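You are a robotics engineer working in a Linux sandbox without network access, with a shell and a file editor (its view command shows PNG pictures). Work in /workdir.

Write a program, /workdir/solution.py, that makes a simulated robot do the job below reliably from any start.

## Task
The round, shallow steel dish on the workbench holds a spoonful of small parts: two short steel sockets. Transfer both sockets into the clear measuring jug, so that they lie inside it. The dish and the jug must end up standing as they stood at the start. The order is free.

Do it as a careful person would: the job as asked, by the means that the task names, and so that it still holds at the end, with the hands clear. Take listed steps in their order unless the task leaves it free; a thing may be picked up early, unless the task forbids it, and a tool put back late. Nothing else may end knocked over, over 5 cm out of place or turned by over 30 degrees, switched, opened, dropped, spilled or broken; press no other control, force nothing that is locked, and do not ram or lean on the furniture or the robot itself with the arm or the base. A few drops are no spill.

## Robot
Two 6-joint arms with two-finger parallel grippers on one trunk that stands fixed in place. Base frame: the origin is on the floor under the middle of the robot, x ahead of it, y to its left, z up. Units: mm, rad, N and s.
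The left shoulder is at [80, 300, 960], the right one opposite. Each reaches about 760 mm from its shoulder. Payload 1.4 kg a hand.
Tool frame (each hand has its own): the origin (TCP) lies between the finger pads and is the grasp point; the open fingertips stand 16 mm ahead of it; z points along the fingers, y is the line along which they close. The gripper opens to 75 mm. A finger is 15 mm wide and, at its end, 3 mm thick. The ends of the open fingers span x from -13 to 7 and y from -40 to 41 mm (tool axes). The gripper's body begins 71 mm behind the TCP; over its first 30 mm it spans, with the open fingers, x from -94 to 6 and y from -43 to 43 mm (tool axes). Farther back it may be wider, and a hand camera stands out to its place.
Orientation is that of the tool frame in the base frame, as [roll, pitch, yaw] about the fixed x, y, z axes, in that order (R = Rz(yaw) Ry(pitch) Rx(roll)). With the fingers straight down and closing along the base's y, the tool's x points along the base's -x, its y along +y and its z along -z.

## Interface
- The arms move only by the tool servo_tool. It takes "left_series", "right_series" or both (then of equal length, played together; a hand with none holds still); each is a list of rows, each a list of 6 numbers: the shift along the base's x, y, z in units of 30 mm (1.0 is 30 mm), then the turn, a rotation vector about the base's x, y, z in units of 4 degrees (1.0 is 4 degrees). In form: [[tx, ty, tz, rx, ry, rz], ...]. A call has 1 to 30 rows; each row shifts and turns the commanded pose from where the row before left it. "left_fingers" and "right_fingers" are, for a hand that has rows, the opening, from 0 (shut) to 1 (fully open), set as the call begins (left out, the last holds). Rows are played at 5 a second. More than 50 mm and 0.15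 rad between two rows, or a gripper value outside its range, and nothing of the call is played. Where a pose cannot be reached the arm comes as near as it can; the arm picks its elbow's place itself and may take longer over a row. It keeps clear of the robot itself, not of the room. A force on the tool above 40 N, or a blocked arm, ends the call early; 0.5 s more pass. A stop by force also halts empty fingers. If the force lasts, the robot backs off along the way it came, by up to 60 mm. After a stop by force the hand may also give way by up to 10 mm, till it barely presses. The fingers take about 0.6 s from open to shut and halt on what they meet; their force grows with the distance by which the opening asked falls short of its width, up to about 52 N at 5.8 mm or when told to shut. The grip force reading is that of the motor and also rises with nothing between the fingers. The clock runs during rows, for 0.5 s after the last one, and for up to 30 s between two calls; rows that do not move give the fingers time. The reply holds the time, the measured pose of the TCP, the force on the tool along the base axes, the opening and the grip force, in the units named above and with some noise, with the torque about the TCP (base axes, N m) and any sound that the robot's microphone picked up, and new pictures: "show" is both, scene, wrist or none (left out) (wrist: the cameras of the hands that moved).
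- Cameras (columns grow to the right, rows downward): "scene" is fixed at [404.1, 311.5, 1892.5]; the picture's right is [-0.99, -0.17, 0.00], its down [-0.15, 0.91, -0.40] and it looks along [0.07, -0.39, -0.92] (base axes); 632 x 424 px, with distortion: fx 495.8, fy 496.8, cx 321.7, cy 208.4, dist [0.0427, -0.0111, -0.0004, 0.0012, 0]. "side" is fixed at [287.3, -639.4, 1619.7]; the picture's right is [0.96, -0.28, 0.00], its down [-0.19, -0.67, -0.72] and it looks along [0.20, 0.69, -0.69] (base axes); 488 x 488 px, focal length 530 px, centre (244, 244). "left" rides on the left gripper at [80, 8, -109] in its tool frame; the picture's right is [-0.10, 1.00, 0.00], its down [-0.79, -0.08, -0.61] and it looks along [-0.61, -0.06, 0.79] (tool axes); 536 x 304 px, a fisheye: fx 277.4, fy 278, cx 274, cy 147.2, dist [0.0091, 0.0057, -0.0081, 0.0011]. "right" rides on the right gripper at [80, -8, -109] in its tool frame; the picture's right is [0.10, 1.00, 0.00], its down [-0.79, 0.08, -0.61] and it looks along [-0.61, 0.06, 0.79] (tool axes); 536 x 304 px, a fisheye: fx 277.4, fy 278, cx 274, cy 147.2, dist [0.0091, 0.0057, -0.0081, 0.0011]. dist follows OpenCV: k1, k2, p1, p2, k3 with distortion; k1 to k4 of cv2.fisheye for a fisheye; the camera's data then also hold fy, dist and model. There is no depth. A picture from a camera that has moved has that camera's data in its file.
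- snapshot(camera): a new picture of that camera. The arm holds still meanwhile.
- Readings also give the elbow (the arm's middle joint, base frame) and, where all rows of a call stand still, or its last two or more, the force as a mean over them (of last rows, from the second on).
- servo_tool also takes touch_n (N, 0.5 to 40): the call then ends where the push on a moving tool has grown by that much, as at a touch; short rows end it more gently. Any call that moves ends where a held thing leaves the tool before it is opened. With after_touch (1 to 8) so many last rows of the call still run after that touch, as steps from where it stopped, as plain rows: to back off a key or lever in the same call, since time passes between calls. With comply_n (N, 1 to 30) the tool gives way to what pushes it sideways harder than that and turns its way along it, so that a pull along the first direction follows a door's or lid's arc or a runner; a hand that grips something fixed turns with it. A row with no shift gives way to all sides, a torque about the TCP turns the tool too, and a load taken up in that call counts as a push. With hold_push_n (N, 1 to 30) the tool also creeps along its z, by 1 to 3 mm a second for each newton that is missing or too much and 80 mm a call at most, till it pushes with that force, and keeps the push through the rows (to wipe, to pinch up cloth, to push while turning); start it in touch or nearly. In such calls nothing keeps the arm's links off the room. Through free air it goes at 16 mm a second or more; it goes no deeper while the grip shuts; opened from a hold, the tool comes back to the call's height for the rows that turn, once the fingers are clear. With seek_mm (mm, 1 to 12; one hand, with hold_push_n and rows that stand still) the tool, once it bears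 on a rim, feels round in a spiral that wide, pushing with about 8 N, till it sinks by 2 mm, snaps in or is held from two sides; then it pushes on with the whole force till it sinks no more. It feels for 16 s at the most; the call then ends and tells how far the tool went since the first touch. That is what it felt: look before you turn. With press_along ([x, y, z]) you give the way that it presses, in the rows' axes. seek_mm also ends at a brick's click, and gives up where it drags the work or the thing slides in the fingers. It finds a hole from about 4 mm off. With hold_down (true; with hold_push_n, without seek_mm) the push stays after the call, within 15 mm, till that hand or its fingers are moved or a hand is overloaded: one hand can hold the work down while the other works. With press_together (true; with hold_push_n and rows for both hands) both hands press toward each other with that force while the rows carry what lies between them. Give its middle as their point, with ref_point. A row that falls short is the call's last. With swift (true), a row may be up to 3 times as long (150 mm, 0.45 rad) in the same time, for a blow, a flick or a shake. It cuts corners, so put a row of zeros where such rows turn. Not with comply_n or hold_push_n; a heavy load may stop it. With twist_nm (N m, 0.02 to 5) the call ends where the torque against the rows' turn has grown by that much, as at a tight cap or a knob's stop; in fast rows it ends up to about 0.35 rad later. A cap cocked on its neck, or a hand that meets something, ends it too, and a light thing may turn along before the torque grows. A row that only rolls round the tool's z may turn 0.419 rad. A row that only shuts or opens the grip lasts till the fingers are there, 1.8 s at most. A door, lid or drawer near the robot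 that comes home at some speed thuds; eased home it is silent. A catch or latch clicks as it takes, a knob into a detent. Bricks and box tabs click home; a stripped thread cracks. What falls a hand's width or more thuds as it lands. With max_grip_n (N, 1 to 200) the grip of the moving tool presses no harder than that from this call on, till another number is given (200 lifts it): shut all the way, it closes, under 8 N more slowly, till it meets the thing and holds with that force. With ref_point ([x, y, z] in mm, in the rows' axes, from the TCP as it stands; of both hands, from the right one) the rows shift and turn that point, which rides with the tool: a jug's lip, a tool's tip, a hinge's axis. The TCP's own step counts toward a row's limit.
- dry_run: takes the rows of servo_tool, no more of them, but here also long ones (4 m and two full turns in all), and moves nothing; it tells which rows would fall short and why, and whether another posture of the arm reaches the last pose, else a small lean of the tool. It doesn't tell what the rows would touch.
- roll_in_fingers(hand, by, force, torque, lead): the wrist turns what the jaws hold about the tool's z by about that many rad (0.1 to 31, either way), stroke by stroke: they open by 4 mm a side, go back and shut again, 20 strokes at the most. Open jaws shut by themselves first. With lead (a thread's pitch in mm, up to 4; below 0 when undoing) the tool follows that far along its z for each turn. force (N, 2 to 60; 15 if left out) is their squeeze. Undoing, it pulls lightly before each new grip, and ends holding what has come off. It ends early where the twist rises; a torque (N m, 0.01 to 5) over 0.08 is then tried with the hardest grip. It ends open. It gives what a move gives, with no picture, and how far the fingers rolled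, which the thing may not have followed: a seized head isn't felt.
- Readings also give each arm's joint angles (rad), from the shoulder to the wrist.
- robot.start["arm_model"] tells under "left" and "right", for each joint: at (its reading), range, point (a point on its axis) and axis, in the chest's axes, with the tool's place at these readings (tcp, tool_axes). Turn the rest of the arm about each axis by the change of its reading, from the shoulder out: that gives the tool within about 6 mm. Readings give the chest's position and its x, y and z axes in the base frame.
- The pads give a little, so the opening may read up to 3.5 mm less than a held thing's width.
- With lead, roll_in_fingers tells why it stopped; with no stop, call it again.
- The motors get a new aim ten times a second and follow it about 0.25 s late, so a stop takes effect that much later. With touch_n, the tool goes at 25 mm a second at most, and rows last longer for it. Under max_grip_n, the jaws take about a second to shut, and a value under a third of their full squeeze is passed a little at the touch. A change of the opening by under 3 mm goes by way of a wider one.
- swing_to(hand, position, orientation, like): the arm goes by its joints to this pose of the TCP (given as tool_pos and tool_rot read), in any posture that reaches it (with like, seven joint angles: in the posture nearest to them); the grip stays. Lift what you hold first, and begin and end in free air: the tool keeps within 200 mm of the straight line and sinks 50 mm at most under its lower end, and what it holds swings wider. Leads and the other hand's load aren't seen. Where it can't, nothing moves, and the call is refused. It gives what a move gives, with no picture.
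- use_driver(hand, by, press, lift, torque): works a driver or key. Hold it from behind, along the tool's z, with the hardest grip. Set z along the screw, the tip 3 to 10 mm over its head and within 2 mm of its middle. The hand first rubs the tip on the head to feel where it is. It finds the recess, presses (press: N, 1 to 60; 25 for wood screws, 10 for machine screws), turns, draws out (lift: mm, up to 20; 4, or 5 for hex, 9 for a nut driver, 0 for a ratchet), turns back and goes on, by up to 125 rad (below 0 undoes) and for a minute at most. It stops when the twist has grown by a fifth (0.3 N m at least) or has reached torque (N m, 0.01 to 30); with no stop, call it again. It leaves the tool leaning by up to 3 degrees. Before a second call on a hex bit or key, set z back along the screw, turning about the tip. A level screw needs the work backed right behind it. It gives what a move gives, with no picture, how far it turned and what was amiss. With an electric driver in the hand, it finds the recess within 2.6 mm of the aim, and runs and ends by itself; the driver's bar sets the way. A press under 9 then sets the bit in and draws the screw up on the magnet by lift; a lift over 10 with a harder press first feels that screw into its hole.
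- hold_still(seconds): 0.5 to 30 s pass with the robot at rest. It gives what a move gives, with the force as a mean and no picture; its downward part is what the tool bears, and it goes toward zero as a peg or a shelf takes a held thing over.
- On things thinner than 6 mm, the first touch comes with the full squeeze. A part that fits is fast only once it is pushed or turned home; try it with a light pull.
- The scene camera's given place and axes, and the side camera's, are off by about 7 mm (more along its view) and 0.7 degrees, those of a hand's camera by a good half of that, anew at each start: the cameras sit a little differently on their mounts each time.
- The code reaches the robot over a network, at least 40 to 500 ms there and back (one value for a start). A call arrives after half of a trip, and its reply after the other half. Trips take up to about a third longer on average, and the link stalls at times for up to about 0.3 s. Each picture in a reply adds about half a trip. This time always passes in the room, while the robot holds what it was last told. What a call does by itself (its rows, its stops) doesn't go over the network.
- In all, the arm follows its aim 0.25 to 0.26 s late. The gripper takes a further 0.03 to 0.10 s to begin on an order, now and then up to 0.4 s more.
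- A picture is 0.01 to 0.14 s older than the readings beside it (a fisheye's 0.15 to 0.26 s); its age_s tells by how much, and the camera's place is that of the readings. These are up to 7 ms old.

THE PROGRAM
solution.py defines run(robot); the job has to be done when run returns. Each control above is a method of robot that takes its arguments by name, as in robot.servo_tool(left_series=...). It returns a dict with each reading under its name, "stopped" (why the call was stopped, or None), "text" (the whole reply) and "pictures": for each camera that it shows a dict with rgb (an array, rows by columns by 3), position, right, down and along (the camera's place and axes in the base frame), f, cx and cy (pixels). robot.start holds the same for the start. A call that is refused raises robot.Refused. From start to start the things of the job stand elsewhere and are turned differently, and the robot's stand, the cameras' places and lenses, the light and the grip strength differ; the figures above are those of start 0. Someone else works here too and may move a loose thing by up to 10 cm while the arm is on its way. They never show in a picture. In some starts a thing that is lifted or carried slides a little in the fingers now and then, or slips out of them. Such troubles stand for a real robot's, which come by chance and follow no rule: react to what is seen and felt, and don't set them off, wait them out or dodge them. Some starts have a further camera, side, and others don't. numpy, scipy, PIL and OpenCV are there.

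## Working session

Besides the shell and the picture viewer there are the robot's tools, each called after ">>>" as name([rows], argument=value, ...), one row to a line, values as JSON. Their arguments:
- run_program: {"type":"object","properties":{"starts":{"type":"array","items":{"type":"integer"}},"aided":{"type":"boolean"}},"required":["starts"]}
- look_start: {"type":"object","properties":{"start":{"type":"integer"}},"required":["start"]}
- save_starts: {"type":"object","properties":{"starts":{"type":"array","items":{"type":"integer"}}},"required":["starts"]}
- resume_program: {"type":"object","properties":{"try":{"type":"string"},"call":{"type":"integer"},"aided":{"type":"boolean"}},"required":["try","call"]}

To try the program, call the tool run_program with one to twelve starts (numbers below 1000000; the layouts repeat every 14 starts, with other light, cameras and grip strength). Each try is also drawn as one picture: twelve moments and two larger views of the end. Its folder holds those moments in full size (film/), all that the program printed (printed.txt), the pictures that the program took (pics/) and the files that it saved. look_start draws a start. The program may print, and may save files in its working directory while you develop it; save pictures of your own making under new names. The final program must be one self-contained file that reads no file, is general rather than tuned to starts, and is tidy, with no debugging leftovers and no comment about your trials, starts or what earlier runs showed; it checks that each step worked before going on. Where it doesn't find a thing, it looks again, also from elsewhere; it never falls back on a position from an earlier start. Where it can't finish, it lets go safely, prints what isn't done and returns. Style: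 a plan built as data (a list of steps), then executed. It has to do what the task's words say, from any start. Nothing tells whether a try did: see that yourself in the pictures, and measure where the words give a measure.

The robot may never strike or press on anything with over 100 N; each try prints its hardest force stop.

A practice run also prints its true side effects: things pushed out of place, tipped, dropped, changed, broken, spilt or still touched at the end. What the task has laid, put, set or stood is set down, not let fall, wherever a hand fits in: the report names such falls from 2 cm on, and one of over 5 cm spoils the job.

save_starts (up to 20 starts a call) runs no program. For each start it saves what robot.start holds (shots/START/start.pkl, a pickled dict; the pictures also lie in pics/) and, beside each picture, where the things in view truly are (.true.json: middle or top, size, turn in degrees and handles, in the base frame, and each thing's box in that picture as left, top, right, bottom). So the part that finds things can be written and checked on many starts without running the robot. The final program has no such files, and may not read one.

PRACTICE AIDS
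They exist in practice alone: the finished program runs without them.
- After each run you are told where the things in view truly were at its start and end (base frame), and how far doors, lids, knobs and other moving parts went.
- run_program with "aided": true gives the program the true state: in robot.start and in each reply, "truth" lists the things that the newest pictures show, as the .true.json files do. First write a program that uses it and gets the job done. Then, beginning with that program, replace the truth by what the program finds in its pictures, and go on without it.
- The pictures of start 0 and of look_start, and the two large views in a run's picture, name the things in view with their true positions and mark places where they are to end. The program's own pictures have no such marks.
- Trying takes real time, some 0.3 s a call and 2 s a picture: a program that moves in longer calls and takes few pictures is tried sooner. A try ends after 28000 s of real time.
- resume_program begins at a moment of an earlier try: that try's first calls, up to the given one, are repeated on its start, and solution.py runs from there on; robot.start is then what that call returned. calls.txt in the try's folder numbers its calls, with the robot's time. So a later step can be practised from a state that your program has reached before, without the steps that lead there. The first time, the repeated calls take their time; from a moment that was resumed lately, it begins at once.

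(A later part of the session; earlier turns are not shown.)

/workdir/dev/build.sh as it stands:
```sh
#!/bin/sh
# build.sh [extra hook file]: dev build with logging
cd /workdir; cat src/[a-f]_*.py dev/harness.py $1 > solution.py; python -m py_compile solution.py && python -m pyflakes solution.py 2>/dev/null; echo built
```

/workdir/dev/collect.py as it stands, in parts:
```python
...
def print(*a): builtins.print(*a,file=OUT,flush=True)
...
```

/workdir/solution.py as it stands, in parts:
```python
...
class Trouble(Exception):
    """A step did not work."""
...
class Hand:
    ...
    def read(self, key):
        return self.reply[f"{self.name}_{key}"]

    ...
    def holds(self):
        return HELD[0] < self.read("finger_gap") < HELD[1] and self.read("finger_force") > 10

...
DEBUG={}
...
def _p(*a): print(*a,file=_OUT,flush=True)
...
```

```bash
cd /workdir; cat src/c_camera.py src/d_find.py
```

```text
# ---------------------------------------------------------------- pictures

class View:
    """A picture with its camera's place and lens."""

    def __init__(self, picture):
        self.rgb = picture["rgb"].astype(np.float32)
        self.eye = np.array(picture["position"], float)
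        self.axes = nearest_rotation(np.array([picture[key] for key in ("right", "down", "along")]).T)
        self.focal = np.array([picture["f"], picture.get("fy", picture["f"])])
        self.centre = np.array([picture["cx"], picture["cy"]])
        self.dist = np.array(picture.get("dist", np.zeros(5)), float)
        self.fisheye = picture.get("model") == "fisheye"
        self.hidden = np.zeros(self.rgb.shape[:2], bool)

    def posed(self, eye, axes):
        view = copy.copy(self)
        view.eye, view.axes = eye, axes
        return view

    def moved(self, change):
        """The view with its camera shifted by change[:3] and turned by change[3:]."""
        return self.posed(self.eye + change[:3], turn(change[3:]) @ self.axes)

    def project(self, points):
        x, y, z = np.moveaxis((points - self.eye) @ self.axes, -1, 0)
        k = self.dist
        if self.fisheye:
            radius = np.hypot(x, y) + 1e-9
            angle = np.arctan2(radius, z)
            scale = angle * np.polyval([k[3], k[2], k[1], k[0], 1], angle ** 2) / radius
            u, v = x * scale, y * scale
        else:
            x, y = x / z, y / z
            square = x * x + y * y
            scale = np.polyval([k[4], k[1], k[0], 1], square)
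            u = x * scale + 2 * k[2] * x * y + k[3] * (square + 2 * x * x)
            v = y * scale + 2 * k[3] * x * y + k[2] * (square + 2 * y * y)
        return np.stack([u, v], -1) * self.focal + self.centre

    def channel(self, weights, blur=0.7):
        """A mix of the log colours; NaN where the hand hides the view."""
        image = cv2.GaussianBlur(np.log(self.rgb + 15) @ np.float32(weights), (0, 0), blur)
        image[self.hidden] = np.nan
        return image

    def sample(self, image, points):
        return pixels_at(image, self.project(points))


GREY = (1 / 3, 1 / 3, 1 / 3)
WOODY = (1.0, 0.0, -0.78)  # high on wood, low on steel


def pixels_at(image, pixels):
    """The image at any array of pixel positions; NaN outside it."""
    flat = pixels.reshape(-1, 2).astype(np.float32)
    padded = np.pad(flat, ((0, -len(flat) % 1024), (0, 0))).reshape(-1, 1024, 2)
    values = cv2.remap(image, padded, None, cv2.INTER_LINEAR, borderValue=np.nan)
    return values.ravel()[:len(flat)].reshape(pixels.shape[:-1])


def grid(middle, half, step, z):
    """Points of a level rectangle; half is its half size, one number or one each for x and y."""
    x, y = (np.arange(-h, h + step / 2, step) + m for m, h in zip(middle, np.broadcast_to(half, 2)))
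    return np.stack(np.broadcast_arrays(x[:, None], y[None, :], z), -1)


def peaks(scores, points, count, spacing):
    """The best few (point, score) that lie well apart."""
    scores, points, found = scores.ravel().copy(), points.reshape(-1, 3), []
    for _ in range(count):
        best = scores.argmax()
        found.append((points[best], scores[best]))
        scores[apart(points, points[best]) < spacing] = -np.inf
    return found


# An edge is an array of pairs of points, each pair a short piece along it.

def line_edge(corners):
    pieces = []
    for start, end in zip(corners, corners[1:]):
        length = np.linalg.norm(end - start)
        for along in np.arange(1, length, 2):
            pieces.append([start + (end - start) * (along + ahead) / length for ahead in (0, 1)])
    return np.array(pieces)


def circle_edge(middle, radius):
    angles = np.linspace(0, 2 * np.pi, 96, endpoint=False)[:, None] + [0, 0.01]
    return middle + radius * np.stack([np.cos(angles), np.sin(angles), 0 * angles], -1)


def edge_pixels(view, edge):
    """An edge's pixels, and the normals that point to its bright side."""
    pixels = view.project(edge)
    along = pixels[:, 1] - pixels[:, 0]
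    along /= np.linalg.norm(along, axis=1, keepdims=True)
    return pixels[:, 0], along[:, ::-1] * [-1, 1]


def rise(image, pixels, normals, gap):
    return np.nan_to_num(pixels_at(image, pixels + gap * normals) - pixels_at(image, pixels - gap * normals))


def slide_edge(view, edge, image, span, step, soft):
    """The shift in the picture that suits an edge best, as (score, shift / focal length)."""
    pixels, normals = edge_pixels(view, edge)
    shifts = grid((0, 0), span, step, 0.0).reshape(-1, 3)[:, :2]
    scores = np.tanh(rise(image, pixels + shifts[:, None], normals, max(step, 2.0)) / soft).mean(1)
    return scores.max(), shifts[scores.argmax()] / view.focal


def fit_edge(view, change, edge, image, spread, reaches, soft):
    """Refine a change of the camera's pose till an edge lies on the picture's; also the share that does."""
    for reach in reaches:
        pixels, normals = edge_pixels(view.moved(change), edge)
        offsets = np.arange(-reach, reach + 0.1, 0.25)
        rises = rise(image, pixels[:, None] + offsets[:, None] * normals[:, None], normals[:, None], 1.0)
        best = (rises * np.exp(-0.5 * (offsets / reach) ** 2)).argmax(1)
        weights = np.sqrt(np.tanh(np.maximum(rises[np.arange(len(best)), best], 0) / soft))
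        weights *= np.abs(offsets[best]) < reach
        targets = pixels + offsets[best, None] * normals
        slack = 0.15 * reach + 0.3

        def misses(change):
            return ((view.moved(change).project(edge[:, 0]) - targets) * normals).sum(1)

        def residuals(scaled):
            miss = misses(scaled * spread)
            return np.r_[weights * np.sign(miss) * slack * np.sqrt(np.log1p((miss / slack) ** 2)), 0.7 * scaled]

        change = least_squares(residuals, change / spread, method="lm").x * spread
    return change, np.mean((weights > 0.6) & (np.abs(misses(change)) < 1))


# ---------------------------------------------------------------- the hand camera

def finger_outlines(opening):
    outline = FINGER + [0, opening / 2, 0]
    return outline, (outline * [1, -1, 1])[::-1]


def fit_mount(view, opening):
    """How the camera truly sits, from the dark fingers in a view in tool axes; None if they are unclear."""
    edge = np.vstack([line_edge(outline) for outline in finger_outlines(opening)])
    image, guesses = view.channel(GREY), []
    for nearer in (-10, -5, 0, 5, 10):
        change = np.r_[view.axes[:, 2] * nearer, 0, 0, 0]
        score, shift = slide_edge(view.moved(change), edge, image, 26, 1.5, 0.45)
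        change[:3] -= view.axes[:, :2] @ shift * (125 - nearer)
        guesses.append((score, change))
    score, change = max(guesses, key=lambda guess: guess[0])
    if score < 0.45:
        return None
    return fit_edge(view, change, edge, image, np.repeat([4, 0.004], 3), (5, 3, 2), 0.2)[0]


def hand_view(hand):
    """The hand's newest picture, placed as well as is known, with the fingers masked."""
    view, (tcp, tool), opening = View(hand.reply["pictures"][hand.name]), hand.read_pose(), hand.read("finger_gap")
    view = view.posed((view.eye - tcp) @ tool, tool.T @ view.axes)
    if hand.mount is None:
        hand.mount = fit_mount(view, opening)
    if hand.mount is None:
        raise Trouble("the hand camera does not show the fingers clearly")
    view = view.moved(hand.mount)
    mask = np.zeros(view.hidden.shape, np.uint8)
    for outline in finger_outlines(opening):
        pixels = view.project(outline)
        pixels = np.vstack([pixels, [pixels[-1, 0], len(mask)], [pixels[0, 0], len(mask)]])
        cv2.fillPoly(mask, [np.round(pixels).astype(np.int32)], 1)
    mask[int(view.project(FINGER[0])[1]):] = 1
    view.hidden = cv2.dilate(mask, np.ones((5, 5), np.uint8)) > 0
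    tool = hand.twist @ tool
    return view.posed(hand.place + tool @ view.eye, tool @ view.axes)


def fit_to_dish(view, dish):
    """The change of the camera's pose that puts the dish's rim where it is seen; None if it is not."""
    middle = at_height(dish, DISH_RIM_Z)
    edge, image, guesses = circle_edge(middle, DISH_RIM_R), view.channel(WOODY, 0.8), []
    toward = middle - view.eye
    ahead = at_height(toward, 0) / np.linalg.norm(toward[:2])
    for nearer in (-24, -12, 0, 12, 24):
        for higher in (-20, -10, 0, 10, 20):
            shift = nearer * ahead + higher * UP
            change = np.r_[shift, np.cross(shift, toward) / (toward @ (toward - shift))]
            guess = view.moved(change)
            score, (u, v) = slide_edge(guess, edge[::2], image, 48, 3.0, 0.17)
            change[3:] += guess.axes @ [v, -u, 0]
            guesses.append((score, change))
    score, change = max(guesses, key=lambda guess: guess[0])
    change, share = fit_edge(view, change, edge, image, np.repeat([15, 0.06], 3), (8, 5, 3, 2), 0.07)
    DEBUG.update(score=score, share=share)
    return change if score > 0.3 and share > 0.4 else None


# ---------------------------------------------------------------- the scene camera

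def ring_scores(view, image, points, radius, gap, response):
    """For each point of a 1 mm grid: how well a circle about it shows in the image."""
    pad = int(radius + gap) + 2
    middle, half = (points[0, 0] + points[-1, -1]) / 2, (points[-1, -1] - points[0, 0])[:2] / 2
    pixels = view.project(grid(middle, half + pad, 1.0, middle[2])).astype(np.float32)
    plan = cv2.remap(image, pixels, None, cv2.INTER_CUBIC, borderMode=cv2.BORDER_REPLICATE)
    centre, total = (np.array(plan.shape[::-1]) - 1) / 2, 0.0
    for angle in np.linspace(0, 2 * np.pi, 48, endpoint=False):
        inner, on, outer = (
            cv2.getRectSubPix(plan, points.shape[1::-1], tuple(centre + r * level(angle)[:2]))
            for r in (radius - gap, radius, radius + gap))
        total = total + response(inner, on, outer)
    return total / 48


Sighting = namedtuple("Sighting", "score place")
CLEAR, FAINT = 0.45, 0.2  # scores of a sighting


def search_area(near, z):
    """The whole bench, or the part of it about a place that another camera gave."""
    return grid(BENCH_MIDDLE, BENCH_HALF, 1.0, z) if near is None else grid(near, 35, 1.0, z)


def find_dish(view, near=None):
    """The dish's middle, by the step from steel to wood at its rim."""
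    def best(points, weights):
        scores = ring_scores(view, view.channel(weights, 0.3), points, DISH_RIM_R, 3.5,
                             lambda inner, on, outer: np.tanh((outer - inner) / 0.11))
        return peaks(scores, points, 2, 40)

    (middle, score), (_, rival) = best(search_area(near, DISH_RIM_Z), (1.0, 0.0, -0.6))
    DEBUG['dish']=(score,rival)
    return Sighting(score * (score > rival + 0.08), best(grid(middle, 22, 1.0, DISH_RIM_Z), WOODY)[0][0])


def find_jug(view, near=None):
    """The jug's axis, by the thin dark ring in its base."""
    points = search_area(near, JUG_RING_Z)
    scores = ring_scores(view, view.channel(GREY, 0.3), points, JUG_RING_R, 4.0 if view.fisheye else 2.5,
                         lambda inner, on, outer: np.tanh((np.minimum(inner, outer) - on) / 0.04))
    middle, score = peaks(scores, points, 1, 0)[0]
    DEBUG['jug']=score
    return Sighting(score, middle)


def change_scores(before, after, points, shift=0.0):
    """Where two pictures of one camera differ by a socket's size; shift is how far the ground itself moved."""
    change = 0.0
    for weights, soft in ((GREY, 0.2), (WOODY, 0.15)):
        old, new = before.channel(weights), after.sample(after.channel(weights), points)
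        steps = np.array([new - before.sample(old, points - shift + play)
                          for play in grid((0, 0), 1.5, 1.5, 0.0).reshape(-1, 3)])
        steps -= np.nanmedian(steps[len(steps) // 2])
        change = np.maximum(change, np.tanh(np.nan_to_num(np.abs(steps).min(0)) / soft))
    return cv2.GaussianBlur(change.astype(np.float32), (0, 0), 7 / apart(points[0, 0], points[0, 1]))


# ---------------------------------------------------------------- sockets in the dish

def detail_scores(view, dish, points):
    """Fine detail on the dish's smooth floor, seen from above: a socket, however it lies."""
    image, points = view.channel(GREY, 0.5), points + 12 * UP
    floor = at_height(dish, DISH_FLOOR_Z)
    outward = (points - floor - (view.eye - floor) * 12 / (view.eye - floor)[2]) * [1, 1, 0]
    radius = np.linalg.norm(outward, axis=-1) + 1e-6
    outward /= radius[..., None]
    across, around = (
        np.abs(view.sample(image, points + way) + view.sample(image, points - way) - 2 * view.sample(image, points))
        for way in (3.5 * outward, 3.5 * np.cross(UP, outward)))
    inside = radius < DISH_FLOOR_R - 7  # farther out, the floor's own edge shows across
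    detail = np.where(inside, (across + around) / 2, 0.7 * around * (radius < DISH_FLOOR_R - 2))
    detail = np.tanh(np.nan_to_num(detail) / 0.15)
    detail = np.maximum(detail - np.median(detail[inside]), 0)
    return cv2.GaussianBlur(detail.astype(np.float32), (0, 0), 8 / apart(points[0, 0], points[0, 1]))


def socket_looks():
    """Two ways that a standing socket looks, as groups (weight, pairs of a brighter and a darker point).

    A point is (away from the camera, sideways, up) from the middle of the socket's foot.
    """
    r = 9.3

    def flanks(heights):
        return [((0, side * (r + 2), z), (0, side * (r - 2), z)) for side in (-1, 1) for z in heights]

    def front(bright, dark):
        return [((-r, y, bright), (-r, y, dark)) for y in (-4, 0, 4)]

    face = [[((r + 3 * out) * np.cos(angle), (r + 2 * out) * np.sin(angle), 14) for out in (-1, 1)]
            for angle in np.arange(12) * np.pi / 6]
    lip = [((-7.5, y, 26), (-2, y, 28)) for y in (-5, -2.5, 2.5, 5)]
    low, high, foot = flanks((-1, 2, 5, 8)), flanks((12, 17, 22, 27)), front(-9, -1)
    bright_faced = [(1, low), (1, foot), (4, face)]
    hollow = [(2, low), (1, foot), (1, front(5, -0.5)), (1, high), (1, lip)]
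    return bright_faced, hollow


def standing_scores(view, dish, points):
    """How well a standing socket shows at each point from the side, and what share of it is in view."""
    image = view.channel(GREY, 0.6)
    mouth = view.project(circle_edge(at_height(dish, DISH_RIM_Z), DISH_RIM_R - 3)[:, 0])
    image[cv2.fillPoly(np.zeros(image.shape, np.uint8), [np.round(mouth).astype(np.int32)], 1) == 0] = np.nan
    away = (points - view.eye) * [1, 1, 0]
    away /= np.linalg.norm(away, axis=-1, keepdims=True)
    axes = np.stack([away, np.cross(UP, away), np.broadcast_to(UP, away.shape)], -2)
    scores, shares = [], []
    for look in socket_looks():
        pairs = np.vstack([group for _, group in look])
        weights = np.concatenate([[weight / len(group)] * len(group) for weight, group in look])
        bright, dark = (view.sample(image, points[..., None, :] + pairs[:, end] @ axes) for end in (0, 1))
        scores.append(np.average(np.nan_to_num(np.tanh((bright - dark) / 0.08)), -1, weights))
        shares.append(np.average(np.isfinite(bright - dark), -1, weights))
    return np.max(scores, 0), np.min(shares, 0)


Socket = namedtuple("Socket", "foot standing")


def find_sockets(side_view, top_view, dish, count):
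    """Up to count sockets in the dish, by what a view from the side and one from above show together."""
    points = grid(dish, DISH_FLOOR_R + 8, 1.5, DISH_FLOOR_Z)
    standing, _ = standing_scores(side_view, dish, points)
    detail = detail_scores(top_view, dish, points)
    free, sockets = apart(points, dish) < DISH_FLOOR_R - 8, []
    DEBUG['socks']=[]
    for _ in range(count):
        foot, score = peaks(np.where(free, standing + 4 * detail ** 2, 0), points, 1, 0)[0]
        here = apart(points, foot) < 1
        DEBUG['socks'].append((foot,score,standing[here].max(),detail[here].max()))
        if score < 0.72:
            break
        sockets.append(Socket(foot, standing[here].max() > 0.7 and detail[here].max() < 0.55))
        away = (foot - side_view.eye) * [1, 1, 0] / apart(foot, side_view.eye)
        in_line = np.abs((points - foot) @ np.cross(UP, away)) < 10
        standing[in_line] *= 0.6  # the socket's top and its mirror image lie there
        free &= apart(points, foot) > 2 * SOCKET_R - 3
    return sockets


def is_gone(view, dish, socket):
    """Whether a socket that was seen standing is plainly no longer there."""
    scores, shares = standing_scores(view, dish, grid(socket.foot, 4.5, 1.5, DISH_FLOOR_Z))
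    DEBUG['gone']=DEBUG.get('gone',[])+[(round(float(scores.max()),2),round(float(shares.mean()),2))]
    return socket.standing and shares.mean() > 0.7 and scores.max() < 0.45 * shares.mean()


# ---------------------------------------------------------------- a socket on the bench

def find_stray(before, after, dishes, jugs):
    """A socket that has come to lie on the bench between two views of one camera; None if none is seen.

    It shows as a change of a socket's size, with little change close around it.
    """
    points = grid(BENCH_MIDDLE, BENCH_HALF, 2.0, BENCH_Z + 11)
    taken = [apart(points, dish) < DISH_RIM_R + 10 for dish in dishes]
    taken += [apart(points, jug) < JUG_RIM_R for jug in jugs]
    change = change_scores(before, after, points) * ~np.any(taken, 0)
    ring = np.abs(apart(grid((0, 0), 36, 2.0, 0.0), (0, 0)) - 33) < 3
    around = cv2.filter2D(change ** 2, -1, ring / ring.sum(), borderType=cv2.BORDER_REPLICATE)
    middle, score = peaks(change - np.sqrt(np.abs(around)), points, 1, 0)[0]
    DEBUG['stray']=(middle,score)
    return Socket(at_height(middle, BENCH_Z), False) if score > 0.35 else None
```

```bash
cd /workdir; cat src/e_grasp.py
```

```text
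# ---------------------------------------------------------------- choosing a grasp

Grasp = namedtuple("Grasp", "place tool opening room")

FINGER_POINTS = np.vstack([line_edge(FINGER)[:, 0] * [1, side, 1] for side in (0, 1)])
KNUCKLES = [(6, y, -50) for y in (-60, 0, 60)]
GRIPPER = [(x, y, z) for z in (-71, -115) for x in (-94, -45, 6) for y in (-50, 0, 50)]
CAMERA = [(x, y, z) for x, z in ((50, -115), (90, -102), (102, -118), (83, -132)) for y in (-22, 22)]
BODY_POINTS = np.array(KNUCKLES + GRIPPER + CAMERA, float)

# Where the fingertips may go: (short of the socket's middle, above its foot, cost of that choice).
STANDING_TIPS = [(2, 4, 0), (7, 4, 1), (2, 10, 2)]
LYING_TIPS = [(1, 1, 0), (6, 1, 1), (1, 5, 3)]


def off_wall(points, dish, from_inside):
    """Distance from points to the dish's wall; below zero for those that lie through it."""
    section = np.stack([apart(points, dish) - DISH_FLOOR_R, points[..., 2] - DISH_FLOOR_Z], -1)
    wall = np.array([DISH_RIM_R - DISH_FLOOR_R, DISH_RIM_Z - DISH_FLOOR_Z])
    share = np.clip(section @ wall / (wall @ wall), 0, 1)
    offset = section - share[..., None] * wall
    through = (share < 1) & ((offset[..., 0] > 0) == from_inside)
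    return np.linalg.norm(offset, axis=-1) * np.where(through, -1, 1)


def off_post(points, middle, radius, top):
    """Distance from points to an upright cylinder; below zero inside it."""
    return np.maximum(apart(points, middle) - radius, points[..., 2] - top)


def is_clear(hand, place, tool, dish, jug):
    """Whether the hand's body clears the bench and the dish at a pose, and the jug on its way out to it."""
    body = place + BODY_POINTS @ tool.T
    way = body - np.arange(0, 300, 20)[:, None, None] * level(hand.arm.heading(place))
    return min(body[:, 2].min() - BENCH_Z, off_post(body, dish, DISH_RIM_R, DISH_RIM_Z).min(),
               off_post(way, jug, JUG_RIM_R, JUG_RIM_Z).min()) > 8


def fit_fingers(place, tool, dish, others):
    """The grasp at about this place that leaves the open fingers most room."""
    spreads, best = np.arange(SOCKET_R - 2, 35), []
    for side in (1, -1):
        finger = FINGER_POINTS + spreads[:, None, None] * [0, 1, 0]
        points = place + (finger * [1, side, 1]) @ tool.T
        gaps = [off_wall(points, dish, apart(place, dish) < DISH_FLOOR_R + 5)]
        gaps += [off_post(points, other.foot, SOCKET_R, other.foot[2] + SOCKET_H) for other in others]
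        room = np.minimum(np.minimum.accumulate(np.min(gaps, axis=(0, 2))), spreads - SOCKET_R)
        widest = np.flatnonzero(room > room.max() - 0.5)[-1]
        best.append((max(spreads[widest], SOCKET_R + 2), room[widest]))
    (left, left_room), (right, right_room) = best
    return Grasp(place + tool[:, 1] * (left - right) / 2, tool, left + right, min(left_room, right_room))


def choose_grasp(hand, sockets, dish, jug, misses):
    """The best grasp on any of the sockets, or None.

    A deep one straight from the shoulder is liked best; after misses, a deeper one from another side.
    """
    liked, deeper, choices = (0.0, 0.5, -0.5)[misses % 3], min(2 * misses, 4), []
    for swing in sorted(np.arange(-0.75, 0.8, 0.25), key=lambda swing: abs(swing - liked)):
        for socket in sockets:
            heading = hand.arm.heading(socket.foot) + swing
            tcp = socket.foot - 8 * level(heading) + 30 * UP - hand.drift
            lean = (hand.arm.steepest(tcp, heading, 0.49, 0.9)
                    or hand.arm.steepest(tcp - 10 * UP, heading, 0.87, 1.05, bend=0.62))
            if lean is None:
                continue
            tool = leaning(heading, lean)
            others = [other for other in sockets if other is not socket]
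            for back, height, cost in STANDING_TIPS if socket.standing else LYING_TIPS:
                tip = socket.foot - back * level(heading) + height * UP
                grasp = fit_fingers(tip - tool @ (FINGER[2] * [1, 0, 1]), tool, dish, others)
                if is_clear(hand, grasp.place, tool, dish, jug):
                    merit = min(grasp.room, 7) - cost - 3 * abs(swing - liked) - 2 * (not socket.standing)
                    choices.append((merit, grasp._replace(place=grasp.place - deeper * UP)))
        if choices and max(merit for merit, _ in choices) > 5:
            break
    return max(choices, key=lambda choice: choice[0])[1] if choices else None
```

```bash
cd /workdir; cat src/f_job.py; cat dev/harness.py dev/hook_dish.py
```

```text
# ---------------------------------------------------------------- the job

SOCKETS = 2
CARRY_Z = 1080.0    # a held socket passes well over the jug's rim
LOOKOUT_Z = 1100.0  # a hand's camera takes in most of the bench


class Job:
    """What is known so far, and the steps that use it."""

    def __init__(self, robot):
        self.robot = robot
        self.hands = [Hand(robot, name) for name in ("right", "left")]
        self.hand = self.hands[0]
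        self.first = None  # the first survey's view, dish and jug
        self.view = self.dish = self.jug = None
        self.sockets, self.on_bench, self.grasp = [], False, None
        self.in_jug = 0
        self.misses = 0         # grips in a row that brought no socket up
        self.doubted = []       # sockets that seemed gone from near by; if found there again, they were not
        self.under_way = False  # a socket has been gripped since the last survey

    # -- helpers

    def must_hold(self):
        if not self.hand.holds():
            raise Trouble("no socket is between the fingers")

    def other_views(self):
        """The bench from the side camera, if there is one, then from each raised hand at its likely tilts."""
        if "side" in self.robot.start["pictures"]:
            yield [View(self.robot.snapshot(camera="side")["pictures"]["side"])]
        for hand in self.hands:
            hand.reach(np.array([400, 0.4 * hand.parking[1], LOOKOUT_Z]), 0.3, 0.0, show="wrist")
            view = View(hand.reply["pictures"][hand.name])
            hand.park()
            yield [view.moved(np.r_[0, 0, 0, tilt * view.axes[:, 0]]) for tilt in np.linspace(-0.1, 0.1, 11)]

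    def locate(self, name, find, view):
        """A thing's place in a scene view; where that is unclear, it is looked for from elsewhere."""
        seen = find(view)
        if seen.score > CLEAR:
            return seen.place
        for views in self.other_views():
            rough = max(map(find, views), key=lambda sighting: sighting.score)
            DEBUG[name+'near']=DEBUG.get(name+'near',[])+[rough]
            seen = find(view, rough.place)
            if min(rough.score, seen.score) > FAINT:
                return seen.place
            if rough.score > CLEAR:
                return rough.place
        raise Trouble(f"the {name} is not seen")

    def sight_dish(self, most):
        """The hand's newest view, after correcting the hand's pose by the dish's rim; None without the rim."""
        hand = self.hand
        view = hand_view(hand)
        change = fit_to_dish(view, self.dish)
        if change is None:
            return None
        shift = change[:3] + (turn(change[3:]) - np.eye(3)) @ (hand.place - view.eye)
        DEBUG['shift']=DEBUG.get('shift',[])+[np.linalg.norm(shift)]
        if np.linalg.norm(shift) > most:
            raise Trouble("the dish is no longer where it was seen")
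        hand.drift, hand.twist = hand.drift + shift, turn(change[3:]) @ hand.twist
        return view.moved(change)

    def check_sockets(self, view):
        for socket in self.sockets:
            if is_gone(view, self.dish, socket) and all(apart(socket.foot, foot) > 7 for foot in self.doubted):
                self.doubted.append(socket.foot)
                raise Trouble("a socket is no longer where it was seen")

    def follow_jug(self):
        """Look for the jug in the newest scene picture; tell whether it stands somewhere else now."""
        seen = find_jug(View(self.hand.reply["pictures"]["scene"]))
        if seen.score < CLEAR or apart(seen.place, self.jug) < 10:
            return False
        self.jug = seen.place
        return True

    def over_source(self):
        """A place at carrying height over where the socket is taken from, no farther out than the jug stands."""
        shoulder, below = self.hand.arm.points[0], self.grasp.place if self.on_bench else self.dish
        radius = min(apart(point, shoulder) for point in (below, self.over_jug(0)))
        return at_height(shoulder + radius * level(self.hand.arm.heading(below)), CARRY_Z)

    def over_jug(self, z):
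        """Where the TCP holds a socket over the jug's mouth."""
        return at_height(self.jug - 20 * level(self.hand.arm.heading(self.jug)), z)

    # -- steps

    def clear_hands(self):
        for hand in self.hands:
            hand.move(hand.place + [-20, 0, 70])
            hand.park()

    def survey(self):
        """Find the dish and the jug, and count a socket that has newly come to lie in the jug."""
        view = View(self.robot.snapshot(camera="scene")["pictures"]["scene"])
        dish, jug = self.locate("dish", find_dish, view), self.locate("jug", find_jug, view)
        self.first = self.first or (view, dish, jug)
        if self.under_way:
            points = grid(jug, 70, 1.5, JUG_RING_Z + 12)
            change = change_scores(self.view, view, points, jug - self.jug)
            DEBUG['change']=change[apart(points, jug) < 45].max()
            self.in_jug += int(change[apart(points, jug) < 45].max() > 0.35)
        self.view, self.dish, self.jug, self.under_way = view, dish, jug, False

    def look_for_sockets(self):
        """Look into the dish, from other sides too if it seems empty, and last on the bench."""
        hand = self.hand = min(self.hands, key=lambda hand: apart(hand.arm.points[0], self.dish))
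        hand.reach(hand.inner(self.dish, 1020), 0.35, opening=FULL_OPENING)
        dish_seen = self.on_bench = False
        for swing, back in ((0.0, 70), (0.4, 55), (-0.4, 85)):
            heading = hand.arm.heading(self.dish) + swing
            place = at_height(self.dish - back * level(heading), 985)
            if is_clear(hand, place, leaning(heading, 0.6), self.dish, self.jug):
                hand.reach(place, 0.42, heading, show="wrist")
                view = self.sight_dish(50)
                dish_seen |= view is not None
                self.sockets = find_sockets(view, self.view, self.dish, SOCKETS - self.in_jug) if view else []
                if self.sockets:
                    return
        if not dish_seen:
            raise Trouble("the hand camera does not see the dish")
        view, dish, jug = self.first
        stray = find_stray(view, self.view, (dish, self.dish), (jug, self.jug))
        if stray is None:
            raise Trouble("no socket is seen, in the dish or on the bench")
        self.sockets, self.on_bench = [stray], True

    def plan_grasp(self):
        """Choose the grasp; for a socket on the bench, bring a hand that can reach it round to that side."""
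        looking = self.hand
        for hand in [looking] + [other for other in self.hands if other is not looking and self.on_bench]:
            grasp = choose_grasp(hand, self.sockets, self.dish, self.jug, self.misses)
            if grasp and (grasp.room > 2 or not self.on_bench):
                break
        else:
            raise Trouble("the socket is out of the hands' reach")
        self.grasp = grasp
        if self.on_bench:
            self.withdraw()
            self.hand, hand.drift = hand, looking.drift
            hand.reach(hand.inner(grasp.place, 1020), 0.35)

    def close_in(self):
        """Come down by stages, each time correcting the hand's pose and checking that nothing has moved."""
        hand, grasp = self.hand, self.grasp
        lean, heading = lean_and_heading(grasp.tool)
        for back, up in ((35, 60), (13, 37)):
            place = grasp.place - back * level(heading) + up * UP
            hand.reach(place, lean, heading, bend=0.6, pace=12, opening=grasp.opening, show="wrist")
            if not self.on_bench:
                self.check_sockets(self.sight_dish(22) or hand_view(hand))

    def grip(self):
        hand, place = self.hand, self.grasp.place
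        self.misses += 1
        hand.nudge(place, tool=self.grasp.tool, pace=6)
        if 3 < np.linalg.norm(hand.place - place) < 13:
            hand.nudge(place, 0.6, pace=3)
        before = hand.place
        if before[2] > self.sockets[0].foot[2] + 36:
            raise Trouble("the fingers came down on something")
        hand.grip(0)
        self.must_hold()
        if np.linalg.norm(hand.place - before) > 14:
            raise Trouble("the fingers have caught something that pulls the hand aside")
        self.under_way = True

    def lift(self):
        """Raise the socket clear of the dish, then to carrying height."""
        hand = self.hand
        hand.rise(CARRY_Z if self.on_bench else DISH_RIM_Z + 50, pace=10)
        self.must_hold()
        hand.reach(self.over_source(), 0.6, pace=18, show="scene")
        self.must_hold()
        if hand.place[2] < CARRY_Z - 25:
            raise Trouble("the hand sags under more than a socket's weight")
        self.misses = 0

    def carry(self):
        self.follow_jug()
        for _ in range(3):
            self.hand.reach(self.over_jug(CARRY_Z), 0.7, pace=18, show="scene")
            self.must_hold()
            if not self.follow_jug():
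                return
        raise Trouble("the jug does not stay in one place")

    def release(self):
        """Lower the socket into the jug's mouth, as far as the leaning fingers stay over its rim, and let go."""
        hand = self.hand
        lean, _ = lean_and_heading(hand.aim[1])
        over_rim = max(25 + 6 / np.sin(lean) - 34 / np.tan(lean), 8)
        hand.move(self.over_jug(JUG_RIM_Z + over_rim), pace=8)
        self.must_hold()
        if apart(hand.place, self.over_jug(0)) > 12:
            raise Trouble("the hand is not over the jug's mouth")
        hand.grip(38)

    def withdraw(self):
        """Open fingers that are shut on no socket, rise clear of everything, and park."""
        hand = self.hand
        if hand.is_parked():
            return
        if hand.read("finger_force") > 10 and not hand.holds():
            hand.grip(self.grasp.opening)
        hand.rise(CARRY_Z if hand.place[2] > 1000 else 1000, pace=12)
        hand.reach(hand.inner(hand.place, max(hand.place[2], 1020)), 0.35)
        hand.park()

    def confirm(self):
        before = self.in_jug
        self.survey()
        if self.in_jug == before:
            raise Trouble("the socket is not seen in the jug")

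    def put_back(self):
        """Set what is still held down where it was taken from."""
        hand, grasp = self.hand, self.grasp
        if not hand.holds():
            return
        if hand.place[2] > 1000:
            hand.rise(CARRY_Z, pace=12)
            hand.reach(self.over_source(), 0.6, pace=18)
            hand.reach(grasp.place + 50 * UP, *lean_and_heading(grasp.tool), pace=12)
        hand.move(grasp.place, grasp.tool, pace=6)
        hand.grip(grasp.opening)


Stage = namedtuple("Stage", "aim steps is_done")

FETCH = [Job.look_for_sockets, Job.plan_grasp, Job.close_in, Job.grip]
DELIVER = [Job.lift, Job.carry, Job.release, Job.withdraw, Job.confirm]
RECOVER = [Job.put_back, Job.withdraw, Job.survey]
MOST_TROUBLES = 14

PLAN = [
    Stage("find the dish and the jug", [Job.clear_hands, Job.survey], lambda job: job.view is not None),
    Stage("pick up the first socket", FETCH, lambda job: job.in_jug + job.hand.holds() >= 1),
    Stage("put the first socket into the jug", DELIVER, lambda job: job.in_jug >= 1),
    Stage("pick up the second socket", FETCH, lambda job: job.in_jug + job.hand.holds() >= 2),
    Stage("put the second socket into the jug", DELIVER, lambda job: job.in_jug >= 2),
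]


def attempt(job, steps):
    """Run steps until one fails; tell whether all worked."""
    for step in steps:
        try:
            step(job)
        except (Trouble, job.robot.Refused) as trouble:
            print(f"{step.__name__}: {trouble}")
            return False
    return True


def stages_left(job):
    return [stage for stage in PLAN if not stage.is_done(job)]


def run(robot):
    """Always work on the first stage that is not done; after a trouble, let go safely and look anew."""
    job, troubles = Job(robot), 0
    while stages_left(job) and troubles < MOST_TROUBLES:
        if not attempt(job, stages_left(job)[0].steps):
            troubles += 1
            if not any(attempt(job, RECOVER) for _ in range(4)):
                break
    if stages_left(job):
        print("Not done: " + "; ".join(stage.aim for stage in stages_left(job)) + ".")
    else:
        print("Both sockets lie in the jug.")


# ---- dev harness
import pickle as _pk, time as _t
DEBUG={}
_OUT=open('trace.txt','w'); _LOG=[]; _K={}; _STEP=['']
np.set_printoptions(precision=1,suppress=True,linewidth=200)
def _p(*a): print(*a,file=_OUT,flush=True)
def _r(v): return {k:_r(x) for k,x in v.items()} if isinstance(v,dict) else round(float(v),2) if np.isscalar(v) else [_r(x) for x in v]
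def _truth(r):
    for n in('socket','measuring jug','steel parts dish'):
        t=[t for t in r.get('truth',[]) if t['name']==n]
        if t and (n!='socket' or len(t)==2): _K[n]=t
_play=Hand.play
def _logged(self,poses,opening=None,still=2,**o):
    err=None
    try: _play(self,poses,opening,still,**o)
    except Trouble as e: err=e
    ok=err is None; r=self.reply; _truth(r)
    _LOG.append((_STEP[0],self.name,self.drift.copy(),self.twist.copy(),r))
    _p('  ',_STEP[0],self.name[0],r['clock'],'at',self.place,'trail',self.read_pose()[0]-self.aim[0],'lean',round(float(np.degrees(np.arccos(-self.aim[1][2,2])))),'q4',self.read('joint angles')[3],'F',self.read('ft_force'),'gap',self.read('finger_gap'),'' if ok else 'STOP '+str(r['stopped'])[:110],r.get('heard') or '',[(t['centre'],t.get('tilt')) for t in _K.get('socket',[])] or '')
    if err: raise err
Hand.play=_logged
def _wrap(f):
    def g(job):
        _STEP[0]=f.__name__; DEBUG.clear()
        try: HOOK(job,f.__name__); f(job)
        except Exception as e: _p('TROUBLE',f.__name__,e); raise
        finally:
            if DEBUG: _p(f.__name__,_r(DEBUG),'drift',job.hand.drift if job.hand else '')
            if f.__name__ in('survey','confirm'): _p('   dish',job.dish,'jug',job.jug,'in',job.in_jug); job.view is None or _LOG.append((f.__name__,'scene',job.dish,job.jug,job.view.rgb.astype(np.uint8)))
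            if f.__name__=='plan_grasp' and job.grasp: _p('   grasp',job.grasp.place,job.grasp.opening,round(float(job.grasp.room),1),'swing',round(float(np.arctan2(job.grasp.tool[1,2],job.grasp.tool[0,2])-job.hand.arm.heading(job.grasp.place)),2))
    g.__name__=f.__name__; return g
def HOOK(job,name): pass
_grip=Hand.grip
def _g(self,opening):
    if opening: return _grip(self,opening)
    self.play([],0,still=5,show='wrist')
Hand.grip=_g
PLAN=[s._replace(steps=[_wrap(f) for f in s.steps]) for s in PLAN]
RECOVER=[_wrap(f) for f in RECOVER]
_run=run
def run(robot):
    _truth(robot.start)
    try: _run(robot)
    finally: _pk.dump((robot.start,_LOG),open('log.pkl','wb'))

_N=[0]; _rng=np.random.default_rng(int(_t.time()))
def HOOK(job,name):
    h=job.hand
    if name=='lift' and _N[0]<5 and h.holds() and h.read('finger_gap')>16 and _rng.random()<0.9:
        _N[0]+=1
        h.rise(_rng.choice([945,965,990,1040]),pace=12); h.grip(32); h.grip(0); _p('STAGED drop at',h.place); job.misses=_N[0]%2
        raise Trouble('staged drop')
```

```bash
cd /workdir; cat > dev/hook_putback.py <<'EOF'

_N=[0]; _rng=np.random.default_rng(int(_t.time()))
_AT=[_rng.choice(['lift','carry','release']),_rng.choice(['lift','carry','release'])]
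def HOOK(job,name):
    h=job.hand
    if _N[0]<2 and name==_AT[_N[0]] and h.holds() and job.in_jug==_N[0]:
        _N[0]+=1
        _p('STAGED trouble at',name,h.place)
        raise Trouble('staged trouble in '+name)
EOF
cat > dev/final.sh <<'EOF'
#!/bin/sh
cd /workdir; cat src/[a-f]_*.py | grep -v DEBUG > solution.py; python -m py_compile solution.py && python -m pyflakes solution.py; echo final built
EOF
sh dev/build.sh dev/hook_putback.py; python dev/gr.py '023_start51'
```

```text
built
/workdir/runs/023_start51
[([610,192,908],0),([610,242,908],0)] S [[[605.5,187.0],1.54,0.94,0.39],[[607.0,238.0],1.32,0.92,0.31]] G[600.2 187.6 915.7] 43.0 8.0 swing 0.0 !close_in a socket is no lo gone [[0.94,1.0],[0.15,1.0]]
[([610,192,908],0),([647,197,908],0)] S [[[605.5,188.5],1.69,0.94,0.43],[[646.0,199.0],1.1,0.6,0.36]] G[601.4 195. 915.7] 57.0 8.9 swing -0.01 gone [[0.94,1.0],[0.51,1.0],[0.96,1.0],[0.48,1.0]] at[602.8 194.7 914.6] L30 gap 22.2
[([581,-43,895],90),([647,197,908],0)] S [[[647.5,190.0],1.28,0.62,0.41]] G[641.9 195.4 911.9] 49.0 7.5 swing -0.26 gone [[0.61,1.0],[0.53,1.0]] at[642.8 195.3 913.4] L40 gap 23.0 !lift staged drop
[([581,-43,895],90),([656,184,909],43)] S [[[641.5,185.5],1.86,0.86,0.5]] G[628.4 191.8 913.1] 54.0 7.0 swing 0.24 gone [[0.89,1.0],[0.88,1.0]] at[630.2 188.7 912.5] L38 gap 0.0 !grip no socket is between
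[([581,-43,895],90),([663,187,909],31)] S [[[647.5,188.5],1.48,0.79,0.42]] G[640.1 194.5 910.4] 52.0 10.9 swing -0.51 gone [[0.8,1.0],[0.78,1.0]] at[642.  193.8 911.6] L44 gap 0.1 !grip no socket is between
[([581,-43,895],90),([663,178,908],0)] S [[[650.5,181.0],1.05,0.64,0.32]] G[643.4 188.4 906.5] 47.0 7.8 swing -0.76 gone [[0.23,1.0],[0.55,1.0]] at[648.1 186.4 910.9] L50 gap 19.8 !lift staged drop
[([581,-43,895],90),([617,174,904],90)] S [[[611.5,170.5],2.37,0.75,0.64]] G[608.9 180.9 912.6] 49.0 0.3 swing -0.02 gone [[0.71,1.0],[0.7,1.0]] at[609.4 180.3 916.3] L32 gap 23.0 !lift staged drop
[([581,-43,895],90),([615,184,904],90)] S [[[608.5,182.5],2.02,0.39,0.64]] G[603.3 189.8 910.6] 53.0 5.7 swing 0.24 gone [[0.5,0.92],[0.61,0.93]] at[604.5 188.7 913.9] L32 gap 26.0 !lift a move ended early: s
[([581,-43,895],90),([591,193,904],90)] S [[[586.0,190.0],2.14,0.54,0.63]] G[581.3 192.8 908.8] 44.0 4.8 swing 0.5 gone [[0.51,0.46],[0.4,0.43]] at[584.8 190.9 914.7] L28 gap 32.2 !grip no socket is between
[([581,-43,895],90),([592,199,904],90)] S [[[586.0,196.5],2.2,0.58,0.64]] G[581.9 197.3 908.8] 44.0 5.3 swing 0.5 gone [[0.37,0.42],[0.27,0.41]] at[585.4 195.9 914.9] L28 gap 32.5 !grip no socket is between
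[([581,-43,895],90),([591,203,904],90)] S [[[582.5,198.0],1.99,0.55,0.6]] G[578.7 197.8 908.8] 44.0 6.8 swing 0.5 gone [[0.37,0.43],[0.28,0.41]] at[581.3 198.3 915. ] L28 gap 32.3 !grip no socket is between
[([581,-43,895],90),([591,206,904],90)] S [[[586.0,203.5],2.09,0.53,0.62]] G[583.4 210.1 908.8] 52.0 6.5 swing -0.01 gone [[0.65,0.63],[0.59,0.64]] at[585.7 208.1 913.4] L28 gap 27.2 !lift staged drop
[([581,-43,895],90),([643,197,904],90)] S [[[634.0,191.5],2.13,0.78,0.58]] G[625.3 194.5 909.9] 57.0 10.0 swing 0.5 gone [[0.78,1.0],[0.76,1.0]] at[631.1 193.8 915. ] L40 gap 22.7 !lift a move ended early: s
[([581,-43,895],90),([635,222,904],90)] S [[[626.5,218.5],1.95,0.91,0.51]] G[619.7 222.4 911.1] 66.0 18.3 swing -0.51 gone [[0.82,1.0],[0.76,1.0]] at[621.4 221.4 913.4] L38 gap 27.4
```

>>> run_program(starts=[56,57,58,59,60,61], aided=true)

```text
start 56: the program ran to its end; ended at 146 s after 63 calls; force stops 0; side effects: none; picture: runs/024_start56/film.png
truly, at the start (base frame, mm): socket middle [550.0, 195.0, 908.0], turned -180.0 degrees; measuring jug middle [582.0, -155.0, 952.0], turned -44.0 degrees; socket middle [550.0, 245.0, 908.0], turned -180.0 degrees; steel parts dish middle [560.0, 220.0, 901.0], turned 180.0 degrees; vernier caliper middle [645.0, 550.0, 882.0], turned -90.0 degrees; caliper slide middle [655.0, 616.0, 884.0], slid to 20.0 (shut 0.0, open 150.0); oiling brush middle [826.0, -310.0, 888.0], turned -175.0 degrees; sanding block middle [766.0, -50.0, 895.0], turned -100.0 degrees; parts scale tare button middle [840.0, 365.0, 899.0], slid to -0.0 (shut 0.0, open 2.0); batch card middle [826.0, 170.0, 881.0], turned -85.0 degrees
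truly, at the end (base frame, mm): socket middle [554.0, -135.0, 895.0], turned 57.0 degrees; measuring jug middle [582.0, -155.0, 952.0], turned -44.0 degrees; socket middle [592.0, -122.0, 894.0], turned -133.0 degrees; steel parts dish middle [560.0, 220.0, 901.0], turned 180.0 degrees; vernier caliper middle [645.0, 550.0, 882.0], turned -90.0 degrees; caliper slide middle [655.0, 616.0, 884.0], slid to 20.0 (shut 0.0, open 150.0)
truly, parts that move: caliper slide slides from 0 (shut) to 150 (open) mm: 20 at the start, 20 to 20 on the way, 20 at the end; parts scale tare button slides from 0 (shut) to 2 (open) mm: -0 at the start, -0 to -0 on the way, -0 at the end; middle workbench drawer slides from 0 (shut) to 565 (open) mm: 0 at the start, 0 to 0 on the way, 0 at the end; left workbench drawer slides from 0 (shut) to 565 (open) mm: 0 at the start, 0 to 0 on the way, 0 at the end
lift: staged trouble in lift
lift: staged trouble in lift
Both sockets lie in the jug.

start 57: the program ran to its end; ended at 163 s after 63 calls; force stops 0; side effects: none; picture: runs/024_start57/film.png
truly, at the start (base frame, mm): socket middle [610.0, 189.0, 908.0], turned -180.0 degrees; measuring jug middle [639.0, -83.0, 952.0], turned 78.0 degrees; socket middle [610.0, 239.0, 908.0], turned -180.0 degrees; steel parts dish middle [620.0, 214.0, 901.0], turned 180.0 degrees; vernier caliper middle [645.0, 500.0, 882.0], turned -90.0 degrees; caliper slide middle [655.0, 566.0, 884.0], slid to 20.0 (shut 0.0, open 150.0); parts scale tare button middle [840.0, 315.0, 899.0], slid to -0.0 (shut 0.0, open 2.0); middle workbench drawer middle [745.0, -50.0, 755.0], slid to 0.0 (shut 0.0, open 565.0)
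truly, at the end (base frame, mm): socket middle [628.0, -117.0, 895.0], turned 124.0 degrees; measuring jug middle [639.0, -83.0, 952.0], turned 78.0 degrees; socket middle [608.0, -81.0, 894.0], turned 59.0 degrees; vernier caliper middle [645.0, 500.0, 882.0], turned -90.0 degrees; caliper slide middle [655.0, 566.0, 884.0], slid to 20.0 (shut 0.0, open 150.0); steel parts dish middle [620.0, 214.0, 901.0], turned -180.0 degrees
truly, parts that move: caliper slide slides from 0 (shut) to 150 (open) mm: 20 at the start, 20 to 20 on the way, 20 at the end; parts scale tare button slides from 0 (shut) to 2 (open) mm: -0 at the start, -0 to -0 on the way, -0 at the end; middle workbench drawer slides from 0 (shut) to 565 (open) mm: 0 at the start, 0 to 0 on the way, 0 at the end; left workbench drawer slides from 0 (shut) to 565 (open) mm: 0 at the start, 0 to 0 on the way, 0 at the end
lift: staged trouble in lift
lift: staged trouble in lift
Both sockets lie in the jug.

start 58: the program ran to its end; ended at 157 s after 61 calls; force stops 0; side effects: none; picture: runs/024_start58/film.png
truly, at the start (base frame, mm): socket middle [610.0, 39.0, 908.0], turned -180.0 degrees; measuring jug middle [563.0, -251.0, 952.0], turned -5.0 degrees; socket middle [610.0, 89.0, 908.0], turned -180.0 degrees; vernier caliper middle [645.0, 450.0, 882.0], turned -90.0 degrees; steel parts dish middle [620.0, 64.0, 901.0], turned 180.0 degrees; caliper slide middle [655.0, 516.0, 884.0], slid to 20.0 (shut 0.0, open 150.0); left workbench drawer middle [745.0, 505.0, 755.0], slid to 0.0 (shut 0.0, open 565.0); parts scale tare button middle [840.0, 265.0, 899.0], slid to -0.0 (shut 0.0, open 2.0)
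truly, at the end (base frame, mm): socket middle [558.0, -274.0, 895.0], turned -124.0 degrees; measuring jug middle [563.0, -252.0, 952.0], turned -5.0 degrees; socket middle [542.0, -225.0, 894.0], turned -127.0 degrees; caliper slide middle [655.0, 516.0, 884.0], slid to 20.0 (shut 0.0, open 150.0); vernier caliper middle [645.0, 450.0, 882.0], turned -90.0 degrees
truly, parts that move: caliper slide slides from 0 (shut) to 150 (open) mm: 20 at the start, 20 to 20 on the way, 20 at the end; left workbench drawer slides from 0 (shut) to 565 (open) mm: 0 at the start, 0 to 0 on the way, 0 at the end; parts scale tare button slides from 0 (shut) to 2 (open) mm: -0 at the start, -0 to -0 on the way, -0 at the end; middle workbench drawer slides from 0 (shut) to 565 (open) mm: 0 at the start, 0 to 0 on the way, 0 at the end
lift: staged trouble in lift
lift: staged trouble in lift
Both sockets lie in the jug.

start 59: the program ran to its end; ended at 142 s after 62 calls; force stops 0; side effects: none; picture: runs/024_start59/film.png
truly, at the start (base frame, mm): socket middle [586.0, 195.0, 908.0], turned -180.0 degrees; measuring jug middle [610.0, 33.0, 952.0], turned -34.0 degrees; socket middle [586.0, 245.0, 908.0], turned -180.0 degrees; steel parts dish middle [596.0, 220.0, 901.0], turned 180.0 degrees; vernier caliper middle [695.0, 550.0, 882.0], turned -90.0 degrees; caliper slide middle [705.0, 616.0, 884.0], slid to 20.0 (shut 0.0, open 150.0)
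truly, at the end (base frame, mm): socket middle [590.0, 16.0, 895.0], turned -22.0 degrees; measuring jug middle [610.0, 33.0, 952.0], turned -34.0 degrees; socket middle [592.0, 51.0, 898.0], turned 158.0 degrees; steel parts dish middle [596.0, 220.0, 901.0], turned 180.0 degrees
truly, parts that move: caliper slide slides from 0 (shut) to 150 (open) mm: 20 at the start, 20 to 20 on the way, 20 at the end; parts scale tare button slides from 0 (shut) to 2 (open) mm: -0 at the start, -0 to -0 on the way, -0 at the end; middle workbench drawer slides from 0 (shut) to 565 (open) mm: 0 at the start, 0 to 0 on the way, 0 at the end; left workbench drawer slides from 0 (shut) to 565 (open) mm: 0 at the start, 0 to 0 on the way, 0 at the end
lift: staged trouble in lift
lift: staged trouble in lift
Both sockets lie in the jug.

start 60: the program ran to its end; ended at 200 s after 80 calls; force stops 0; side effects: none; picture: runs/024_start60/film.png
truly, at the start (base frame, mm): socket middle [589.0, 95.0, 908.0], turned -180.0 degrees; measuring jug middle [612.0, -165.0, 952.0], turned 178.0 degrees; socket middle [589.0, 145.0, 908.0], turned -180.0 degrees; steel parts dish middle [599.0, 120.0, 901.0], turned 180.0 degrees; vernier caliper middle [695.0, 450.0, 882.0], turned -90.0 degrees; caliper slide middle [705.0, 516.0, 884.0], slid to 20.0 (shut 0.0, open 150.0); sanding block middle [805.0, -150.0, 895.0], turned -100.0 degrees
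truly, at the end (base frame, mm): socket middle [601.0, -175.0, 895.0], turned -179.0 degrees; measuring jug middle [614.0, -164.0, 952.0], turned 180.0 degrees; socket middle [604.0, -140.0, 898.0], turned -29.0 degrees; caliper slide middle [705.0, 516.0, 884.0], slid to 20.0 (shut 0.0, open 150.0); vernier caliper middle [695.0, 450.0, 882.0], turned -90.0 degrees
truly, parts that move: caliper slide slides from 0 (shut) to 150 (open) mm: 20 at the start, 20 to 20 on the way, 20 at the end; parts scale tare button slides from 0 (shut) to 2 (open) mm: -0 at the start, -0 to -0 on the way, -0 at the end; middle workbench drawer slides from 0 (shut) to 565 (open) mm: 0 at the start, 0 to 0 on the way, 0 at the end
close_in: a socket is no longer where it was seen
release: staged trouble in release
release: staged trouble in release
Both sockets lie in the jug.

start 61: the program ran to its end; ended at 150 s after 69 calls; force stops 0; side effects: none; picture: runs/024_start61/film.png
truly, at the start (base frame, mm): socket middle [610.0, 242.0, 908.0], turned -180.0 degrees; measuring jug middle [565.0, 75.0, 952.0], turned -39.0 degrees; socket middle [610.0, 292.0, 908.0], turned -180.0 degrees; steel parts dish middle [620.0, 267.0, 901.0], turned 180.0 degrees; vernier caliper middle [645.0, 550.0, 882.0], turned -90.0 degrees; caliper slide middle [655.0, 616.0, 884.0], slid to 20.0 (shut 0.0, open 150.0)
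truly, at the end (base frame, mm): socket middle [565.0, 75.0, 895.0], turned 80.0 degrees; measuring jug middle [565.0, 75.0, 952.0], turned -39.0 degrees; socket middle [539.0, 87.0, 898.0], turned 126.0 degrees; steel parts dish middle [620.0, 267.0, 901.0], turned 180.0 degrees; vernier caliper middle [645.0, 550.0, 882.0], turned -90.0 degrees; caliper slide middle [655.0, 616.0, 884.0], slid to 20.0 (shut 0.0, open 150.0)
truly, parts that move: caliper slide slides from 0 (shut) to 150 (open) mm: 20 at the start, 20 to 20 on the way, 20 at the end; parts scale tare button slides from 0 (shut) to 2 (open) mm: -0 at the start, -0 to -0 on the way, -0 at the end; middle workbench drawer slides from 0 (shut) to 565 (open) mm: 0 at the start, 0 to 0 on the way, 0 at the end; left workbench drawer slides from 0 (shut) to 565 (open) mm: 0 at the start, 0 to 0 on the way, 0 at the end
close_in: a socket is no longer where it was seen
lift: staged trouble in lift
lift: staged trouble in lift
Both sockets lie in the jug.
```

```bash
cd /workdir; sh dev/final.sh; grep -n "DEBUG\|truth\|open(" solution.py; wc -l solution.py; awk 'length>120' solution.py | wc -l; python -m pyflakes --version; python -m pycodestyle --max-line-length=120 solution.py 2>&1 | head -20
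```

```text
final built
942 solution.py
0
python3.13: No module named pycodestyle
python3.13: No module named pyflakes
python3.13: No module named pyflakes
```

```bash
cd /workdir; cat > dev/unused.py <<'EOF'
import ast,sys,collections
src=open('solution.py').read(); t=ast.parse(src)
loads=collections.Counter(); 
for n in ast.walk(t):
    if isinstance(n,ast.Name) and isinstance(n.ctx,ast.Load): loads[n.id]+=1
    if isinstance(n,ast.Attribute) and isinstance(n.ctx,ast.Load): loads[n.attr]+=1
for n in ast.walk(t):
    if isinstance(n,(ast.FunctionDef,ast.ClassDef)) and not loads[n.name] and not n.name.startswith('__'): print('unused def',n.name)
    if isinstance(n,ast.Attribute) and isinstance(n.ctx,ast.Store) and not loads[n.attr]: print('unused attr',n.attr)
for n in t.body:
    if isinstance(n,ast.Assign):
        for x in ast.walk(n):
            if isinstance(x,ast.Name) and isinstance(x.ctx,ast.Store) and not loads[x.id]: print('unused global',x.id)
for f in ast.walk(t):
    if isinstance(f,ast.FunctionDef):
        st={x.id for x in ast.walk(f) if isinstance(x,ast.Name) and isinstance(x.ctx,ast.Store)}|{a.arg for a in f.args.args}
        ld={x.id for x in ast.walk(f) if isinstance(x,ast.Name) and isinstance(x.ctx,ast.Load)}
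        for v in st-ld-{'_','self'}: print('unused local',f.name,v)
EOF
python dev/unused.py; sed -i 's/ && python -m pyflakes solution.py;/ \&\& python dev\/unused.py;/' dev/final.sh; cat dev/final.sh
```

```text
unused def run
#!/bin/sh
cd /workdir; cat src/[a-f]_*.py | grep -v DEBUG > solution.py; python -m py_compile solution.py && python dev/unused.py; echo final built
```

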